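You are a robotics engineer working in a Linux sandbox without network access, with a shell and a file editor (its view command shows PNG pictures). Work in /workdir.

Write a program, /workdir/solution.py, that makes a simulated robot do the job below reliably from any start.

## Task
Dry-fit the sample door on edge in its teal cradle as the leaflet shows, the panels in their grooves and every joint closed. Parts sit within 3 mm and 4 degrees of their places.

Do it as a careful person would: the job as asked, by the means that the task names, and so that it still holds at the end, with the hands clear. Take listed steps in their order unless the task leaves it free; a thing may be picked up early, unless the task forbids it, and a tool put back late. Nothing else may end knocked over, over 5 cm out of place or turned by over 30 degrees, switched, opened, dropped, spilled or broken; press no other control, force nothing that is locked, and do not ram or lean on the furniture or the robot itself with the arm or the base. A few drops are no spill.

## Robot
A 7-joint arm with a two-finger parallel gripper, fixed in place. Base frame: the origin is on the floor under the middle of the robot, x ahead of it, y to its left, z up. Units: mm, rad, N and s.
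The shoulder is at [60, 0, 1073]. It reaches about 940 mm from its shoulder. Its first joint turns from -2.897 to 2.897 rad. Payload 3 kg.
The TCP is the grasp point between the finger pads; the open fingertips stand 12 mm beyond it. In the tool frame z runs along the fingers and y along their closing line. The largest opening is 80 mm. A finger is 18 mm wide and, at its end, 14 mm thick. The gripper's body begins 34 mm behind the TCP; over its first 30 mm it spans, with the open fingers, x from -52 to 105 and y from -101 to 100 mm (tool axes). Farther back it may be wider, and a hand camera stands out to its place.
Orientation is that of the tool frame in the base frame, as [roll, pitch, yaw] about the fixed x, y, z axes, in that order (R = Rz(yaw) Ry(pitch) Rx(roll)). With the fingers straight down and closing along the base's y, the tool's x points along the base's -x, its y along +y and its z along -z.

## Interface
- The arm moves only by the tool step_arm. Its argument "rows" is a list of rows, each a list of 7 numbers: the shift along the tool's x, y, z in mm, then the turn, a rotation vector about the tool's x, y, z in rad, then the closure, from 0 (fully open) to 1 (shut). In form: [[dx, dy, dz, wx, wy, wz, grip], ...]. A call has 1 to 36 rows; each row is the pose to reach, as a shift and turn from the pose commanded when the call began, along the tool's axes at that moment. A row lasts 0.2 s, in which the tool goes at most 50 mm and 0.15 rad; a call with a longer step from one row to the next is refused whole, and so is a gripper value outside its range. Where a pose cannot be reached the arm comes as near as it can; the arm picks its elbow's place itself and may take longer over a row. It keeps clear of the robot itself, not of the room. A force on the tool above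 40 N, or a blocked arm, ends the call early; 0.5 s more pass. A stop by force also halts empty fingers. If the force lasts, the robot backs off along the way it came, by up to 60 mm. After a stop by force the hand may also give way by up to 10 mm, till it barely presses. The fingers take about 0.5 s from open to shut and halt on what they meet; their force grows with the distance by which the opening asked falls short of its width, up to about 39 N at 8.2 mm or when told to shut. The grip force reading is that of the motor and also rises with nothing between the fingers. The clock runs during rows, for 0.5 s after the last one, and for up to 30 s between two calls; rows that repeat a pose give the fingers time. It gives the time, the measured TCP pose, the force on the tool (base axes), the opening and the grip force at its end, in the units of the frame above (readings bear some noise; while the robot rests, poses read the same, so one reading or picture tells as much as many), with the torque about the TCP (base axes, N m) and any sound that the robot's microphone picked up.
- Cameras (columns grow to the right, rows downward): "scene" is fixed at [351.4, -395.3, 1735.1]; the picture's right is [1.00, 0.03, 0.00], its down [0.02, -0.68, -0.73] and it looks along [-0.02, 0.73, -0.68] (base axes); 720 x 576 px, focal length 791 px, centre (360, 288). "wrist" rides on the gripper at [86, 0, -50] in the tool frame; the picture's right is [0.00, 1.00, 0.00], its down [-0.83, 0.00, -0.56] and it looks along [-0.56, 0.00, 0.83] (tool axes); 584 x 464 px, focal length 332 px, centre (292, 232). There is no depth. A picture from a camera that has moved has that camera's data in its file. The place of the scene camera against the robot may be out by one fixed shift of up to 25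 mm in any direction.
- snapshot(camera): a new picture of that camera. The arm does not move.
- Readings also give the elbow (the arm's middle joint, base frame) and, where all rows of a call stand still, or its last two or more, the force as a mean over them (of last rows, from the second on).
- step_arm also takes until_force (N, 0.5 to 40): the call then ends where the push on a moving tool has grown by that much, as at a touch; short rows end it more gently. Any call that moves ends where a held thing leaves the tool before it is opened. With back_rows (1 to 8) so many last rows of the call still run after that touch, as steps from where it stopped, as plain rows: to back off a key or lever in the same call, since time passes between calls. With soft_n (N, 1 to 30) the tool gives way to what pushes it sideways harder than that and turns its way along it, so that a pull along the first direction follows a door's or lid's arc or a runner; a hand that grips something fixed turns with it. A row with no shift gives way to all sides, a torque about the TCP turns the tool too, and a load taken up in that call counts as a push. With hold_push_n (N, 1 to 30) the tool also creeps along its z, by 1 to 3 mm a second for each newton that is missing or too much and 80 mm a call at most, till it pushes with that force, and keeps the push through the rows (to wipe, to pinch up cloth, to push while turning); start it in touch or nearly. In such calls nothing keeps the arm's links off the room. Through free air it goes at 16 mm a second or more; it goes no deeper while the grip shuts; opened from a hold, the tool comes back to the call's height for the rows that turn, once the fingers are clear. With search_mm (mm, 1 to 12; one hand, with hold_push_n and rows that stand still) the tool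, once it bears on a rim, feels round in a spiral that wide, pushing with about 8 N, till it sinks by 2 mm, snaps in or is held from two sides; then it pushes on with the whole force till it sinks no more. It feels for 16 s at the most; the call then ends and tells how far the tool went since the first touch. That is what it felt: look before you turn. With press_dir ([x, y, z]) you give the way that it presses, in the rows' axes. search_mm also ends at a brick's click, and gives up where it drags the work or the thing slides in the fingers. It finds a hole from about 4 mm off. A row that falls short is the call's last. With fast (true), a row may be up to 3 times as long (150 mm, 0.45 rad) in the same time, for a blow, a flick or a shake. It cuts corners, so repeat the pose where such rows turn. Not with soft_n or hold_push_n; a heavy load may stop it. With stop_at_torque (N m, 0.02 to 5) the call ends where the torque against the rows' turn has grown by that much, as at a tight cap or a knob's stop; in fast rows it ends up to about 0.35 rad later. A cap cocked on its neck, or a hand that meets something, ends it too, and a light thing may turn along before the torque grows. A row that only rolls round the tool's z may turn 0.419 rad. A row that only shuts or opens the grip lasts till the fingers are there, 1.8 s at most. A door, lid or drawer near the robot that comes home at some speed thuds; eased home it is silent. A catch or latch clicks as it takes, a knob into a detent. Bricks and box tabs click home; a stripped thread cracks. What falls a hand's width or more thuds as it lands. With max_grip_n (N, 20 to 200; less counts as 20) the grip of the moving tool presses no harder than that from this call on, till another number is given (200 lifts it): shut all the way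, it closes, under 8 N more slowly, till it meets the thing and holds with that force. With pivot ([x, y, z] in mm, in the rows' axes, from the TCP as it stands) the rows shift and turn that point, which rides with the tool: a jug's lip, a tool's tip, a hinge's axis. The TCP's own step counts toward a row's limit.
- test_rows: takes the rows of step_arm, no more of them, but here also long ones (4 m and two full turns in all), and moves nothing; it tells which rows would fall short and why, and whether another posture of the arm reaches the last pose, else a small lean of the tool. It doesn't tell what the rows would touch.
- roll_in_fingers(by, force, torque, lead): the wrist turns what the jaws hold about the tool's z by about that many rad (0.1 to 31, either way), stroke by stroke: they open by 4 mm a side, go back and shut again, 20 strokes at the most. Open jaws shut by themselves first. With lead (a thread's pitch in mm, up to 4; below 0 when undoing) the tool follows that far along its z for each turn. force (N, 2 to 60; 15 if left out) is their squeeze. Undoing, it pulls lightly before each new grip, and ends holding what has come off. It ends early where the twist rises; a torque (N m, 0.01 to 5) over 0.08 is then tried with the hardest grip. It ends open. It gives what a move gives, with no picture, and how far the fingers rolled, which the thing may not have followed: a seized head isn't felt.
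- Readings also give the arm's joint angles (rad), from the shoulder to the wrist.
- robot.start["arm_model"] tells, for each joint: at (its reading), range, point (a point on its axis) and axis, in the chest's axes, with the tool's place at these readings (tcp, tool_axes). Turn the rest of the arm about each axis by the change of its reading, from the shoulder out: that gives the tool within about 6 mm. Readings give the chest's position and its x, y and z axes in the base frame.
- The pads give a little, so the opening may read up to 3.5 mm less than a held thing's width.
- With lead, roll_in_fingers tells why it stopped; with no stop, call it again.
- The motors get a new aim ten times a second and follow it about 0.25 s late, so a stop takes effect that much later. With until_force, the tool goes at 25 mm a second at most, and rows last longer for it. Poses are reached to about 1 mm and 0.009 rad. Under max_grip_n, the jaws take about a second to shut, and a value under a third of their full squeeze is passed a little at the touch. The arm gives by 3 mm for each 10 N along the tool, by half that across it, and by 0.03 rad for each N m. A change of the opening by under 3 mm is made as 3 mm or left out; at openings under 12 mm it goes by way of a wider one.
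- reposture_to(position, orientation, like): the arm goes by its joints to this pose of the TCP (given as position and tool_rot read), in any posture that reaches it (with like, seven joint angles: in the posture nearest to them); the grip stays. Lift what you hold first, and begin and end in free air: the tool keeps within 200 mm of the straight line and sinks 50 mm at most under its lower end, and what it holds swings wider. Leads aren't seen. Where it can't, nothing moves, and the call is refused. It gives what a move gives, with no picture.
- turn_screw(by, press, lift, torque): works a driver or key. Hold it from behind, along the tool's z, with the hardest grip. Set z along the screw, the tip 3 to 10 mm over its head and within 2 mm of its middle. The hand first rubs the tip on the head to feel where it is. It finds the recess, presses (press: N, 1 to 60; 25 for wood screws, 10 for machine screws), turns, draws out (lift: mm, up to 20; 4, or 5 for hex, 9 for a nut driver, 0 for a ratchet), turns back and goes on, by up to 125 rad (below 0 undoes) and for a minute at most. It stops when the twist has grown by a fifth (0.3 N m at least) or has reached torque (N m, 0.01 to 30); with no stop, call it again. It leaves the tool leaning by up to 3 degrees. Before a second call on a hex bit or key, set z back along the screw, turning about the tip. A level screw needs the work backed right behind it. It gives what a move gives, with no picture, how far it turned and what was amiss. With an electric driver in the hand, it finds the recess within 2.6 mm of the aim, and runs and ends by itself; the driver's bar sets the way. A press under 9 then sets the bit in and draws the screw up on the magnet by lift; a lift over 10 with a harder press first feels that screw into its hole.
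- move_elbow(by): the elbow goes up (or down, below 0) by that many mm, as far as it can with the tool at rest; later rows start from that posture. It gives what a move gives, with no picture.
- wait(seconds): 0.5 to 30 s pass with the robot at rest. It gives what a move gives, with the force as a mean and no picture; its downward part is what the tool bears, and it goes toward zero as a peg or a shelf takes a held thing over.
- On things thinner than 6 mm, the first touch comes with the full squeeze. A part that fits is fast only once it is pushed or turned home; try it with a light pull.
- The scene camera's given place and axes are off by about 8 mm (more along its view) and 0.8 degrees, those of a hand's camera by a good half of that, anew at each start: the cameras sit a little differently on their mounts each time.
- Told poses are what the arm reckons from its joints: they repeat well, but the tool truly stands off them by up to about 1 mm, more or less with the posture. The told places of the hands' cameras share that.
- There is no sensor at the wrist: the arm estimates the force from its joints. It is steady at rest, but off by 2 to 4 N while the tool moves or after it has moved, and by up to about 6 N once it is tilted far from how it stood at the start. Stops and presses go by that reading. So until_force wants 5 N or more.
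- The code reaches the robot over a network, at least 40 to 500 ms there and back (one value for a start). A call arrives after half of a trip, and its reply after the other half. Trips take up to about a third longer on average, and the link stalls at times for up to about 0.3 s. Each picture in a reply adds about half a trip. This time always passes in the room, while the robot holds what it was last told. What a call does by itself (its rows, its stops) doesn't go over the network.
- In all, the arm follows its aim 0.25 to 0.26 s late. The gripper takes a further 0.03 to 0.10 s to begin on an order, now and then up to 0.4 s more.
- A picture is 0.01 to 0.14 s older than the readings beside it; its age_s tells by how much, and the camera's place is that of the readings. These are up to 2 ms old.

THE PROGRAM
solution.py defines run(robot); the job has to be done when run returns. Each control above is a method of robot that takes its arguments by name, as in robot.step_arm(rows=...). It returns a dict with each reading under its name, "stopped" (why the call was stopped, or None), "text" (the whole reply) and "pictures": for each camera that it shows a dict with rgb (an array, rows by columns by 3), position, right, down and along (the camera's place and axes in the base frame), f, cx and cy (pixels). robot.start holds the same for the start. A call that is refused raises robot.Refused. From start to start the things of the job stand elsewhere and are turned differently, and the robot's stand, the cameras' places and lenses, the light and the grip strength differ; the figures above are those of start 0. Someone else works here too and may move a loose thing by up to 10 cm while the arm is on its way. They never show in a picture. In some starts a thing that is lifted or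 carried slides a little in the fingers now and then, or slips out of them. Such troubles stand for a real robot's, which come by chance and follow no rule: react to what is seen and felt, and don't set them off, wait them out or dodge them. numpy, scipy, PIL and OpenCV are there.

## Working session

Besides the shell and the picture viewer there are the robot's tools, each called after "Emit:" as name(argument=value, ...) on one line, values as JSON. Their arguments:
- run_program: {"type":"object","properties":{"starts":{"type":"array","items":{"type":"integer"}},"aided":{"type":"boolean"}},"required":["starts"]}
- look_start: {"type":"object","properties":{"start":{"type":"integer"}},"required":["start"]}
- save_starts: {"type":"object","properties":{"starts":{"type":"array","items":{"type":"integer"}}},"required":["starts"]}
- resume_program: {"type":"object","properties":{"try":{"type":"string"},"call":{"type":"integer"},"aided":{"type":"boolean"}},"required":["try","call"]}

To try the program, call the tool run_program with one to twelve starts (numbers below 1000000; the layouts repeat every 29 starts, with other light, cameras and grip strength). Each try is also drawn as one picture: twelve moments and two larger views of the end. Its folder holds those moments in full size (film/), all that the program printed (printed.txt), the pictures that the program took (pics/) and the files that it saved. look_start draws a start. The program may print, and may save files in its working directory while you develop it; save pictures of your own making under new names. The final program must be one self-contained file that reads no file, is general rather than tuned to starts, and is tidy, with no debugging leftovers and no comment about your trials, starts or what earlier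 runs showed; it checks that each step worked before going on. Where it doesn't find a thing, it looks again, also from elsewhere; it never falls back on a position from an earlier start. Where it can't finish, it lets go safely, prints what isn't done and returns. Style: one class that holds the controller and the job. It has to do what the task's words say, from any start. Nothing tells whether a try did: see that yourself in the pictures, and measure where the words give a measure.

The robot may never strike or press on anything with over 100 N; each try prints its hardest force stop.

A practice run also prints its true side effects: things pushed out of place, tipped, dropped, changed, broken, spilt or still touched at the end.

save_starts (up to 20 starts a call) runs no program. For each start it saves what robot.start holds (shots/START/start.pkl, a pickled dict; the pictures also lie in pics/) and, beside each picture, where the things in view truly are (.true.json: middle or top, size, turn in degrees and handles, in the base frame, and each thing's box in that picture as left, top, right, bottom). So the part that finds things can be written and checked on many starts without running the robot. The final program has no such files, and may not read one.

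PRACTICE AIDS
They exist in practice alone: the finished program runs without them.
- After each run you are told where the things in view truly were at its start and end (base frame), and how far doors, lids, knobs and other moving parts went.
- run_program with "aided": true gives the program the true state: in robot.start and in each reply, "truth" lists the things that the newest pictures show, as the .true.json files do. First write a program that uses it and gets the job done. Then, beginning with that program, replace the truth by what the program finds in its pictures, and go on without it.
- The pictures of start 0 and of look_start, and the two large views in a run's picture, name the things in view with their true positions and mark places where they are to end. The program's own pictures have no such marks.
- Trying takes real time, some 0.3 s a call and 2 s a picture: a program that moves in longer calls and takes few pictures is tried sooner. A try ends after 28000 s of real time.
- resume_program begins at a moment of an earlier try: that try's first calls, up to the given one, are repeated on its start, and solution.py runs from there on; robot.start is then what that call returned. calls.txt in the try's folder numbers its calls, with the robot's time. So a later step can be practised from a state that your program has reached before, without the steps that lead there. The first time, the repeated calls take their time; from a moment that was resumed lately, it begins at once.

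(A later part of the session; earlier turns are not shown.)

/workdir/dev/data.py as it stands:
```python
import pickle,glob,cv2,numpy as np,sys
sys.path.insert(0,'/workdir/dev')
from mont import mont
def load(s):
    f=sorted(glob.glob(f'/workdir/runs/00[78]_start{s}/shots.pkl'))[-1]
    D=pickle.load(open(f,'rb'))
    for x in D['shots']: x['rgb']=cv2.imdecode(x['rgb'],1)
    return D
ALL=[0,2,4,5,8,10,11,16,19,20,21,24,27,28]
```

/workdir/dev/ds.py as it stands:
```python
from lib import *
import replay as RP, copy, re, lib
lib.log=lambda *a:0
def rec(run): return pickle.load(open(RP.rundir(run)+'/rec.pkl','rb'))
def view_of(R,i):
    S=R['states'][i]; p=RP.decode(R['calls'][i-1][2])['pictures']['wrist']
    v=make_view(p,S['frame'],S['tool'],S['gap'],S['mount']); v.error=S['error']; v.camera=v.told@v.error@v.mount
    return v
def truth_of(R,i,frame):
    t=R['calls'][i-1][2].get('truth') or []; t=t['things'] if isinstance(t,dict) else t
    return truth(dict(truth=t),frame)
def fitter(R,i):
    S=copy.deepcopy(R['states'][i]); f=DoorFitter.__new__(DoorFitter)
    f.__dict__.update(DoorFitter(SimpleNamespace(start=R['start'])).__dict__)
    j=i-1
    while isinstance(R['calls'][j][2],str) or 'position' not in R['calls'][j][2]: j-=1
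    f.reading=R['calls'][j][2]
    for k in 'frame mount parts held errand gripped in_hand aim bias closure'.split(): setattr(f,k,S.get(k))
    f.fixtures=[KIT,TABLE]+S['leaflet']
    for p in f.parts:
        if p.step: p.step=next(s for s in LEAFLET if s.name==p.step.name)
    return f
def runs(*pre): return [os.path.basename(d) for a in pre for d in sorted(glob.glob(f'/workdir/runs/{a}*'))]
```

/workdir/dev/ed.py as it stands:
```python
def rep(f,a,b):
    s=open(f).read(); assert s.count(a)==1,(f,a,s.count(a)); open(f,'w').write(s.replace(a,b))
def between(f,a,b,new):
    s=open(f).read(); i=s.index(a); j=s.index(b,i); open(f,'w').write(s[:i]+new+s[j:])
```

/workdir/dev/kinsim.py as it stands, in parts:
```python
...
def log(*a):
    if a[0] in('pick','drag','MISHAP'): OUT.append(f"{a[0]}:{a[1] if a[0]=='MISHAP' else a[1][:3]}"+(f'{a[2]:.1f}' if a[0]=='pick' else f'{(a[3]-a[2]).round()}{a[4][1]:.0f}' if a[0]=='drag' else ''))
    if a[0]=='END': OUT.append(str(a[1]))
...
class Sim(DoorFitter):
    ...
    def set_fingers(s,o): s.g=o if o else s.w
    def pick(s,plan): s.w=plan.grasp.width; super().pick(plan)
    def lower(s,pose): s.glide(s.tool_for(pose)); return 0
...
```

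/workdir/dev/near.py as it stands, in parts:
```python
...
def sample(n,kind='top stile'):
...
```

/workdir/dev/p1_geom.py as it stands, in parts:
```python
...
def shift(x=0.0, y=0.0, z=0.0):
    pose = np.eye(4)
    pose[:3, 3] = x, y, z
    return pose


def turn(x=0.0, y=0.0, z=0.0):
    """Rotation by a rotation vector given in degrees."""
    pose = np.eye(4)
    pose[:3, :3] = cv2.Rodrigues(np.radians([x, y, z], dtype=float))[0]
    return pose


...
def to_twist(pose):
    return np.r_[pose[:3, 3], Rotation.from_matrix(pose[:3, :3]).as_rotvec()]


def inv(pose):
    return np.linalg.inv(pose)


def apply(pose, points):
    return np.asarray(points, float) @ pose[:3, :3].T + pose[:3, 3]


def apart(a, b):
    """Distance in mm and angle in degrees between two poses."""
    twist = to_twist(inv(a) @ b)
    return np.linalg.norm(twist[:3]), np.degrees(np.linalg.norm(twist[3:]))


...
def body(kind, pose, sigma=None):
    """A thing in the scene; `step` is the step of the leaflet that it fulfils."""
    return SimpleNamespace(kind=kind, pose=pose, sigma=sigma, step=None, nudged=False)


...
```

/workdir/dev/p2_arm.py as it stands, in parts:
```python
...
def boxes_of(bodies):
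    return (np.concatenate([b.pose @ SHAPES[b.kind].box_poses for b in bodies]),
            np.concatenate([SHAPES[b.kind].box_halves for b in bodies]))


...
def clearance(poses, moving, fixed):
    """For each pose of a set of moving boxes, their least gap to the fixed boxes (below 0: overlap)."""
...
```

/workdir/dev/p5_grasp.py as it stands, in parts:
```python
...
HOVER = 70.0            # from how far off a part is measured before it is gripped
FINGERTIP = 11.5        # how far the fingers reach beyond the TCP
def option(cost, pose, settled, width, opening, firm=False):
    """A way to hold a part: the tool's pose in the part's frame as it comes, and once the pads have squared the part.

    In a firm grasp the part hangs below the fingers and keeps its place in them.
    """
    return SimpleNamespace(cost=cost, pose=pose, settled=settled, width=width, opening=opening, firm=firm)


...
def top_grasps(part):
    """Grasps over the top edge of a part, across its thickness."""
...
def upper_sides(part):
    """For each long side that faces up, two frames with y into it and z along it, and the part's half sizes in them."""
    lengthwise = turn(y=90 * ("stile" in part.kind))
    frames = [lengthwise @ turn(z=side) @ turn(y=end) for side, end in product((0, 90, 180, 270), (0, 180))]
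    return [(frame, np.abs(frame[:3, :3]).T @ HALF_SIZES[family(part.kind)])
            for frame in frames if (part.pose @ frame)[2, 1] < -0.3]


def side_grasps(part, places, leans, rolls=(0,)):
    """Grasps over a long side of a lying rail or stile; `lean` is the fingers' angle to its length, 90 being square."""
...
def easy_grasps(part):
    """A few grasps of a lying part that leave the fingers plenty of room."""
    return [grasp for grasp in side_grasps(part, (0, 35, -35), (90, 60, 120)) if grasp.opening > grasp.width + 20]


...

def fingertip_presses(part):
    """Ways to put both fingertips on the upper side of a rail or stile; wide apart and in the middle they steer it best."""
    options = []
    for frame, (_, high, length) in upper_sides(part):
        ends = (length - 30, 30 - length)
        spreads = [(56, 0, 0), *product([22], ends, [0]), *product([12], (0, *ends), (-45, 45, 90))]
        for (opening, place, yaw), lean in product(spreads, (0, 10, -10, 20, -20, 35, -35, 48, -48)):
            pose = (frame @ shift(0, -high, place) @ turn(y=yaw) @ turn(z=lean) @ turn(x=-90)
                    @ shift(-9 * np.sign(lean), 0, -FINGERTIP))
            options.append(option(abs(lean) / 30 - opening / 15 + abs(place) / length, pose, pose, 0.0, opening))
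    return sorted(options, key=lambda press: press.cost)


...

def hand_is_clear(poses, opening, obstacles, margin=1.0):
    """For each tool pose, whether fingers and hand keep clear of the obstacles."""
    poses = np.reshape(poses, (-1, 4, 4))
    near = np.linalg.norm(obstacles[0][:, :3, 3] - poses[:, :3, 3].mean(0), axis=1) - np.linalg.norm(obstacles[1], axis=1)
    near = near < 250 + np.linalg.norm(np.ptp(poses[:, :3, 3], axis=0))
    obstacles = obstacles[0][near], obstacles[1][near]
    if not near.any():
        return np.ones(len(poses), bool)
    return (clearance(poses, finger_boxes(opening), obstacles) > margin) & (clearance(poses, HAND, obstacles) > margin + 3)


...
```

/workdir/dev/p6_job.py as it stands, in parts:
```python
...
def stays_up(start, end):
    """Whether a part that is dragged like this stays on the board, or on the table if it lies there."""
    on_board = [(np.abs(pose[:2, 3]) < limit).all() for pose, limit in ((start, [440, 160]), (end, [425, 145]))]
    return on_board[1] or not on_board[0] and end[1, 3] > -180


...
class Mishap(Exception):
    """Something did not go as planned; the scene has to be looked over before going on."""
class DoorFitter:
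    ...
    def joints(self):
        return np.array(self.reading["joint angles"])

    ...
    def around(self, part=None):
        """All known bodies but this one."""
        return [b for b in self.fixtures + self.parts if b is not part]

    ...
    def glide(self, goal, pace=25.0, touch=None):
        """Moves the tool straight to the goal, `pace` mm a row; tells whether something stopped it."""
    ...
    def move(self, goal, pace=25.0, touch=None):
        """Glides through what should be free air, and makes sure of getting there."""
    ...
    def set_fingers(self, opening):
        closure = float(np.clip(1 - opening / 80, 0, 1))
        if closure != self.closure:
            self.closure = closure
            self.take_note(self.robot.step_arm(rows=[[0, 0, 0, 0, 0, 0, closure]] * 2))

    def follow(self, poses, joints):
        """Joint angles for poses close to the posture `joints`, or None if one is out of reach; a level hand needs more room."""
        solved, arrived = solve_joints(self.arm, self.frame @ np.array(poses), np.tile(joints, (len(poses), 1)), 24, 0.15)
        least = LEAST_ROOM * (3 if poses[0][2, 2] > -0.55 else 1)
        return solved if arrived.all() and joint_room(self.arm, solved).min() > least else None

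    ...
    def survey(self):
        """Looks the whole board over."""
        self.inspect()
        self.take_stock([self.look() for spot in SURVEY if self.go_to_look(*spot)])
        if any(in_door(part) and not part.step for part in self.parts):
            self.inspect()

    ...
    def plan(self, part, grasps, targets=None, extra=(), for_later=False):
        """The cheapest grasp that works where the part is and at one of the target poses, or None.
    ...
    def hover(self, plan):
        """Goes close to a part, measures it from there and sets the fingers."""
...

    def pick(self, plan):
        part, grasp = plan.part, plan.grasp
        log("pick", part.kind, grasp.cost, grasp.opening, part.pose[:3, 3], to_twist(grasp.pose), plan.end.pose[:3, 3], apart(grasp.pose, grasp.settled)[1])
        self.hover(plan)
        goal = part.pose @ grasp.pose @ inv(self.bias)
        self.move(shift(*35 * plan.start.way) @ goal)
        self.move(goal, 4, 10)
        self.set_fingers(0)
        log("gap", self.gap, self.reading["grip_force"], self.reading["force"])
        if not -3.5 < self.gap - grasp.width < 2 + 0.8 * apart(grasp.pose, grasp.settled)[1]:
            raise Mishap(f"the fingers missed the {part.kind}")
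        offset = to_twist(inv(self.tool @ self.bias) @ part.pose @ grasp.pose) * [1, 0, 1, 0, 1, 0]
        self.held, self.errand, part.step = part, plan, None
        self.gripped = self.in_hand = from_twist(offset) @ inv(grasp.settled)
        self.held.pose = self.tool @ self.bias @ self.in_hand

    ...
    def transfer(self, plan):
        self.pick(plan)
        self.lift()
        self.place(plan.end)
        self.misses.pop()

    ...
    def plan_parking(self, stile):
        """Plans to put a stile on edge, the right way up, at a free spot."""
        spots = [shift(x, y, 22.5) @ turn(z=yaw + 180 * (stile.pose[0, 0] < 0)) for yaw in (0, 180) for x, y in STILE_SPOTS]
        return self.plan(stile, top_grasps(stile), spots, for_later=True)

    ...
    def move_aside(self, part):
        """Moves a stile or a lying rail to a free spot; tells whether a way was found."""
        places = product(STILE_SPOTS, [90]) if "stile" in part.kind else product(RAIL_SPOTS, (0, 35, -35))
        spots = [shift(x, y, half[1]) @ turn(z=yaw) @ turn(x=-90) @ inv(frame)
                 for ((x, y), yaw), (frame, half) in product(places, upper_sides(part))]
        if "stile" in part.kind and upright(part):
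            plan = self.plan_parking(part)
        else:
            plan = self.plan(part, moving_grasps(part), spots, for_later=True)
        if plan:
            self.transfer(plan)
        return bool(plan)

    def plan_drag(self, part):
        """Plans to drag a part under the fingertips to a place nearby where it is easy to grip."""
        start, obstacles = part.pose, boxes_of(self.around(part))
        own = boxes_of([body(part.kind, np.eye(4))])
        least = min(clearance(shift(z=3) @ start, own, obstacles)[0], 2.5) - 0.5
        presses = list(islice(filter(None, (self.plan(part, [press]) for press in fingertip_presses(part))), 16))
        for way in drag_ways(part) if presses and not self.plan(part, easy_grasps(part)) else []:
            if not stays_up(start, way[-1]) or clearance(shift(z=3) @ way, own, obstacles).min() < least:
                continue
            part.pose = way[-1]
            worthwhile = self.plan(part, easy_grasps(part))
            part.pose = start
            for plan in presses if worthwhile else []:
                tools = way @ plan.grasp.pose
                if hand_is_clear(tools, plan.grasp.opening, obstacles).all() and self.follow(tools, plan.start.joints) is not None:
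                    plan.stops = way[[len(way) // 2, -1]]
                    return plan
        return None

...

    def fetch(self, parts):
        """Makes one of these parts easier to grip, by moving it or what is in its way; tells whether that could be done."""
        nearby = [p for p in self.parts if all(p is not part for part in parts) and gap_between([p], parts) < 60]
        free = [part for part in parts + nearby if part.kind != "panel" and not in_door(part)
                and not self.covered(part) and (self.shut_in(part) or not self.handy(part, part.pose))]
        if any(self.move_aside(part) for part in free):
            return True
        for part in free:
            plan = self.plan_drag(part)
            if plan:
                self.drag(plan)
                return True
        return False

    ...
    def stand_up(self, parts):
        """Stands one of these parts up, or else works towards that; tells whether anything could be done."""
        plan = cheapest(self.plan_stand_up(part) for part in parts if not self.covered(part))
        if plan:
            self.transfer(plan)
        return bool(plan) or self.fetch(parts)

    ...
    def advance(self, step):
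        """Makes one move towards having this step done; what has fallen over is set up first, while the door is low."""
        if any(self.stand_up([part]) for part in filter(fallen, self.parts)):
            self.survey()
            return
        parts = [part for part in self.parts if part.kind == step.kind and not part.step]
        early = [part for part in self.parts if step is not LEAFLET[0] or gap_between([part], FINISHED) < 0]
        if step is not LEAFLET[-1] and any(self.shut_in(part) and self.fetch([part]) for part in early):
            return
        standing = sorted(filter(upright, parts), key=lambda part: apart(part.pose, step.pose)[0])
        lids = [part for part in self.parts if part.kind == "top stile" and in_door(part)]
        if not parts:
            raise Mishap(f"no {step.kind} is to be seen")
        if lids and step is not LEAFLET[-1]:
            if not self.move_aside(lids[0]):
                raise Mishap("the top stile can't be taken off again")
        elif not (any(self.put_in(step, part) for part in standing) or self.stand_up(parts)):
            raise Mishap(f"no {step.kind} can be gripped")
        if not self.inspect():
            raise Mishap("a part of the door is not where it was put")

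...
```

```bash
cd /workdir/dev; cat > t50.py <<'P'
from ds import *
import lib
R=rec('026_start163'); k=[k for k in sorted(R['states']) if k>910][0]; f=fitter(R,k)
p=next(p for p in f.parts if p.kind=='top stile'); print(p.pose.round(3),apply(inv(f.frame),f.arm.points[0]))
def T(tag):
    t=time.time(); pl=f.plan(p,top_grasps(p)); pk=f.plan_parking(p)
    print(tag,pl and (pl.cost,pl.start.joints.round(2)),pk and (pk.cost,pk.end.pose[:3,3]),round(time.time()-t),flush=True)
T('found')
p.pose=next(s for s in R['states'][[k for k in sorted(R['states']) if k>889][0]]['parts'] if s.kind=='top stile').pose; print(p.pose.round(2)); T('nominal')
P
python t50.py
```

```text
[[  -0.01   -0.7    -0.71  230.89]
 [  -0.      0.71   -0.7  -126.29]
 [   1.     -0.     -0.01  160.68]
 [   0.      0.      0.      1.  ]] [ 139.17 -550.07  341.23]
found None None 11
[[  -0.      0.71    0.71  230.  ]
 [  -0.     -0.71    0.71 -125.  ]
 [   1.      0.      0.    160.  ]
 [   0.      0.      0.      1.  ]]
nominal (3.4166666666666665, array([-0.21,  0.52, -0.23,  1.77,  0.43,  1.99, -2.91])) (3.4166666666666665, array([-230. ,  105. ,   22.5])) 1
```

```bash
cd /workdir/dev; python - <<'P'
from ed import *
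rep('p6_job.py','''        if any(self.stand_up([part]) for part in filter(fallen, self.parts)):
            self.survey()
            return
''','''        if any(self.stand_up([part]) for part in filter(fallen, self.parts)):
            return
''')
rep('p6_job.py','''            self.transfer(plan)
        return bool(plan) or self.fetch(parts)
''','''            self.transfer(plan)
            if plan.part.kind == "panel":
                self.survey()
        return bool(plan) or self.fetch(parts)
''')
between('p6_job.py','    def pick(self, plan):','        offset = to_twist(inv(self.tool','''    def grip(self, plan):
        part, grasp = plan.part, plan.grasp
        self.hover(plan)
        goal = part.pose @ grasp.pose @ inv(self.bias)
        self.move(shift(*35 * plan.start.way) @ goal)
        self.move(goal, 4, 10)
        self.set_fingers(0)
        log("gap", self.gap, self.reading["grip_force"], self.reading["force"])
        if not -3.5 < self.gap - grasp.width < 2 + 0.8 * apart(grasp.pose, grasp.settled)[1]:
            raise Mishap(f"the fingers missed the {part.kind}")

    def pick(self, plan):
        part, grasp = plan.part, plan.grasp
        log("pick", part.kind, grasp.cost, grasp.opening, part.pose[:3, 3], to_twist(grasp.pose), plan.end.pose[:3, 3], apart(grasp.pose, grasp.settled)[1])
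        self.grip(plan)
''')
between('p6_job.py','    def plan_drag(self','    def fetch(self','''    def plan_drag(self, part, holds):
        """Plans to drag a part by one of these holds to a place nearby where it is easy to grip."""
        start, obstacles = part.pose, boxes_of(self.around(part))
        own = boxes_of([body(part.kind, np.eye(4))])
        least = min(clearance(shift(z=3) @ start, own, obstacles)[0], 2.5) - 0.5
        plans = list(islice(filter(None, (self.plan(part, [hold]) for hold in sorted(holds, key=lambda hold: hold.cost))), 16))
        for moves in drag_moves(part) if plans and not self.plan(part, easy_grasps(part)) else []:
            way = moves @ start
            if not stays_up(start, way[-1]) or clearance(shift(z=3) @ way, own, obstacles).min() < least:
                continue
            part.pose = way[-1]
            worthwhile = self.plan(part, easy_grasps(part))
            part.pose = start
            for plan in plans if worthwhile else []:
                tools = np.array([*way, shift(*HOVER * plan.start.way) @ way[-1]]) @ plan.grasp.pose
                if hand_is_clear(tools, plan.grasp.opening, obstacles).all() and self.follow(tools, plan.start.joints) is not None:
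                    plan.moves = moves[[len(moves) // 2, -1]]
                    return plan
        return None

    def press(self, plan):
        """Sets the fingertips on a part and presses lightly."""
        self.hover(plan)
        goal = plan.part.pose @ plan.grasp.pose
        self.move(shift(z=12) @ goal)
        if not self.glide(shift(z=-8) @ goal, 2, 7):
            raise Mishap(f"the fingers missed the {plan.part.kind}")
        self.glide(shift(z=(self.tool - goal)[2, 3] - 4.5) @ goal, 2)

    def drag(self, plan):
        log("drag", plan.part.kind, plan.part.pose[:3, 3], (plan.moves[-1] @ plan.part.pose)[:3, 3], apart(np.eye(4), plan.moves[-1]), plan.grasp.opening, plan.grasp.cost, plan.grasp.width, to_twist(plan.grasp.pose))
        (self.grip if plan.grasp.width else self.press)(plan)
        tool = shift(z=1.5 * bool(plan.grasp.width)) @ inv(self.frame) @ self.aim
        if not any(self.glide(move @ tool, 4) for move in plan.moves):
            self.misses.pop()
        log("dragged", self.reading["force"], self.gap, self.reading["stopped"])
        plan.part.pose = plan.moves[-1] @ plan.part.pose
        self.set_fingers(plan.grasp.opening)
        self.move(shift(*HOVER * plan.start.way) @ inv(self.frame) @ self.aim, 10)
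        self.survey()

''')
rep('p6_job.py','''        for part in free:
            plan = self.plan_drag(part)
''','''        for holds, part in product((end_grasps, fingertip_presses), free):
            plan = self.plan_drag(part, holds(part))
''')
between('p5_grasp.py','def fingertip_presses(','def hand_is_clear(','''def end_grasps(part):
    """Grasps near the ends of a stile, by which it can be pulled but not lifted."""
    return side_grasps(part, (120, -120, 143, -143, 90, -90), (90, 65, 115, 45, 135)) if "stile" in part.kind else []


def fingertip_presses(part):
    """Ways to put both fingertips on the upper side of a rail or stile; wide apart and in the middle they steer it best."""
    options = []
    for frame, (_, high, length) in upper_sides(part):
        ends = (length - 30, 30 - length)
        spreads = [(56, 0, 0), *product([22], ends, [0]), *product([12], (0, *ends), (-45, 45, 90))]
        for (opening, place, yaw), lean in product(spreads, (0, 10, -10, 20, -20, 35, -35, 48, -48)):
            pose = (frame @ shift(0, -high, place) @ turn(y=yaw) @ turn(z=lean) @ turn(x=-90)
                    @ shift(-9 * np.sign(lean), 0, -FINGERTIP))
            options.append(option(abs(lean) / 30 - opening / 15 + abs(place) / length, pose, pose, 0.0, opening))
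    return options


def drag_moves(part):
    """Rows of motions by which a part could be dragged, the shortest first: across and round, then along its length."""
    for frame, (_, _, length) in upper_sides(part)[:1]:
        middle = shift(*part.pose[:3, 3]) @ turn(z=np.degrees(np.arctan2(*(part.pose @ frame)[1::-1, 2])))
        lengths = [d for d in range(-250, 251, 25) if abs(d) < 1.7 * length]
        moves = product(lengths, (0, 18, -18, 35, -35, 60, -60), np.array([0, 1, -1, 2, -2]) * 1650 / length)
        for along, across, yaw in sorted(moves, key=lambda move: np.hypot(*move[:2]) + abs(move[2]) * length / 55):
            yield np.array([middle @ shift(along * max(t - 1, 0), across * min(t, 1)) @ turn(z=yaw * min(t, 1)) @ inv(middle)
                            for t in np.linspace(0, 2, 13)])


''')
rep('kinsim.py',"def pick(s,plan): s.w=plan.grasp.width; super().pick(plan)","def grip(s,plan): s.w=plan.grasp.width; super().grip(plan)")
rep('kinsim.py',"{a[4][1]:.0f}'","{a[4][1]:.0f}w{a[7]:.0f}'")
P
(timeout 570 python near.py 4 6 12 20 24 26 34 2 10 0 28 > n1.txt 2>&1 & timeout 570 python near.py 3 9 13 23 25 29 37 1 31 7 11 14 > n2.txt 2>&1; wait); cat n1.txt n2.txt | sort -n | cut -c1-200
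```

```text
0 10s [-31, -107, 10] yaw 3 roll 90 | top4.7>200,-135,10 top0.8>-230,-125,160 top3.4>200,-135,22 top0.0 
1 42s [5, -101, 10] yaw -2 roll 90 | drag:top[ -1. -18.   0.]0w0 top0.8>230,-125,160 top3.4>216,95,22 top0.0 
2 7s [-28, -92, 22] yaw 8 roll 0 | drag:top[  2. -18.   0.]0w19 top2.0 
3 43s [89, 121, 10] yaw 4 roll 90 | drag:top[102. -28.   0.]0w0 top1.3>-230,-125,160 top3.4>-230,105,22 top0.0 
4 47s [-2, 82, 10] yaw 2 roll -90 | drag:top[149.  23.   0.]0w0 top4.8>200,-135,10 top0.8>230,-125,160 top3.4>200,-135,22 top0.0 
6 26s [41, 124, 10] yaw -1 roll 90 | drag:top[125.  -2.   0.]0w0 top4.7>200,-135,10 top0.8>230,-125,160 top3.4>200,-135,22 top0.0 
7 2s [141, 74, 22] yaw 4 roll 0 | top9.7 
9 27s [93, 98, 10] yaw -4 roll 90 | drag:top[76. 13.  0.]0w0 top1.3>230,-125,160 top3.4>200,-135,22 top0.0 
10 39s [145, 121, 10] yaw -6 roll -90 | drag:top[27. 15.  0.]0w45 top1.8>-230,-125,160 top3.4>-230,105,22 top0.0 
11 1s [-11, 89, 22] yaw 13 roll 0 | top13.0 
12 23s [-15, 112, 10] yaw 0 roll -90 | MISHAP:no top stile can be gripped top stile
13 41s [-39, 124, 10] yaw 3 roll -90 | drag:top[-149.  -27.    0.]10w0 top1.3>230,-125,160 top3.4>-230,105,22 top0.0 
14 25s [115, 91, 20] yaw 10 roll 90 | drag:top[92. 52.  0.]10w45 top1.3>230,-125,160 top3.4>200,-135,22 top0.0 
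20 41s [-13, 69, 20] yaw -4 roll 90 | drag:top[-150.   10.    0.]0w0 top0.5>-230,-125,160 top3.4>-230,105,22 top0.0 
23 11s [8, 75, 22] yaw 2 roll 0 | drag:top[73. 38.  0.]10w0 top1.2 
24 45s [86, 84, 10] yaw -2 roll 90 | drag:top[76. 16.  0.]0w0 top2.7>-380,-125,160 top3.4>-230,105,22 top0.0 
25 35s [21, 66, 20] yaw 1 roll -90 | drag:top[125.  19.   0.]10w0 top1.8>230,-125,160 top3.4>216,95,22 top0.8 
26 9s [-25, 107, 22] yaw -3 roll 0 | drag:top[26. 16.  0.]0w0 top3.5 
28 68s [169, 105, 10] yaw 8 roll -90 | top3.7>216,95,10 top0.8>230,-125,160 top4.8>216,95,22 MISHAP:no clear way was found top stile
29 45s [-34, 120, 10] yaw 7 roll 90 | drag:top[225.  11.   0.]0w0 top4.8>200,-135,10 top0.8>230,-125,160 top3.4>-230,105,22 top1.5 
31 7s [108, 94, 22] yaw 2 roll 0 | drag:top[50.  2.  0.]0w19 top5.5 
34 26s [13, 76, 10] yaw -2 roll -90 | MISHAP:no top stile can be gripped top stile
37 46s [-25, 60, 20] yaw 4 roll -90 | drag:top[173.  31.   0.]0w0 top4.8>200,-135,10 top0.8>230,-125,160 top3.4>200,-135,22 top0.0 
```

```bash
cd /workdir/dev; cat > near2.py <<'P'
from near import *
for n in map(int,sys.argv[1:]):
    f,roll=sample(n); part=f.parts[-1]; t=time.time()
    P=sorted(end_grasps(part),key=lambda g:g.cost); ob=boxes_of(f.around(part))
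    clear=[p for p in P if hand_is_clear(part.pose@p.pose,p.opening,ob)[0]]
    ok=[p for p in clear if f.plan(part,[p])]
    print(n,part.pose[:3,3].round(),roll,'leaflet',f.fixtures[2].pose[:3,3].round(),len(P),len(clear),len(ok),round(time.time()-t))
    for p in ok[:16:3]: T=part.pose@p.pose; print('   ',round(p.cost,1),p.opening,T[:3,3].round(),T[:3,2].round(1),T[:3,0].round(1))
P
(timeout 500 python near2.py 3 9 6 > n1.txt 2>&1 & timeout 500 python near2.py 24 25 13 > n2.txt 2>&1; wait); cat n1.txt n2.txt | cut -c1-260
```

```text
3 [ 89. 121.  10.] 90 leaflet [ 16. 182. -11.] 540 0 0 0
9 [93. 98. 10.] 90 leaflet [-12. 179. -11.] 540 18 0 1
6 [ 41. 124.  10.] 90 leaflet [-12. 179. -11.] 540 0 0 0
24 [86. 84. 10.] 90 leaflet [ 29. 178. -11.] 540 18 0 1
25 [21. 66. 20.] -90 leaflet [ -1. 178. -11.] 540 0 0 0
13 [-39. 124.  10.] -90 leaflet [-47. 180. -11.] 540 0 0 0
```

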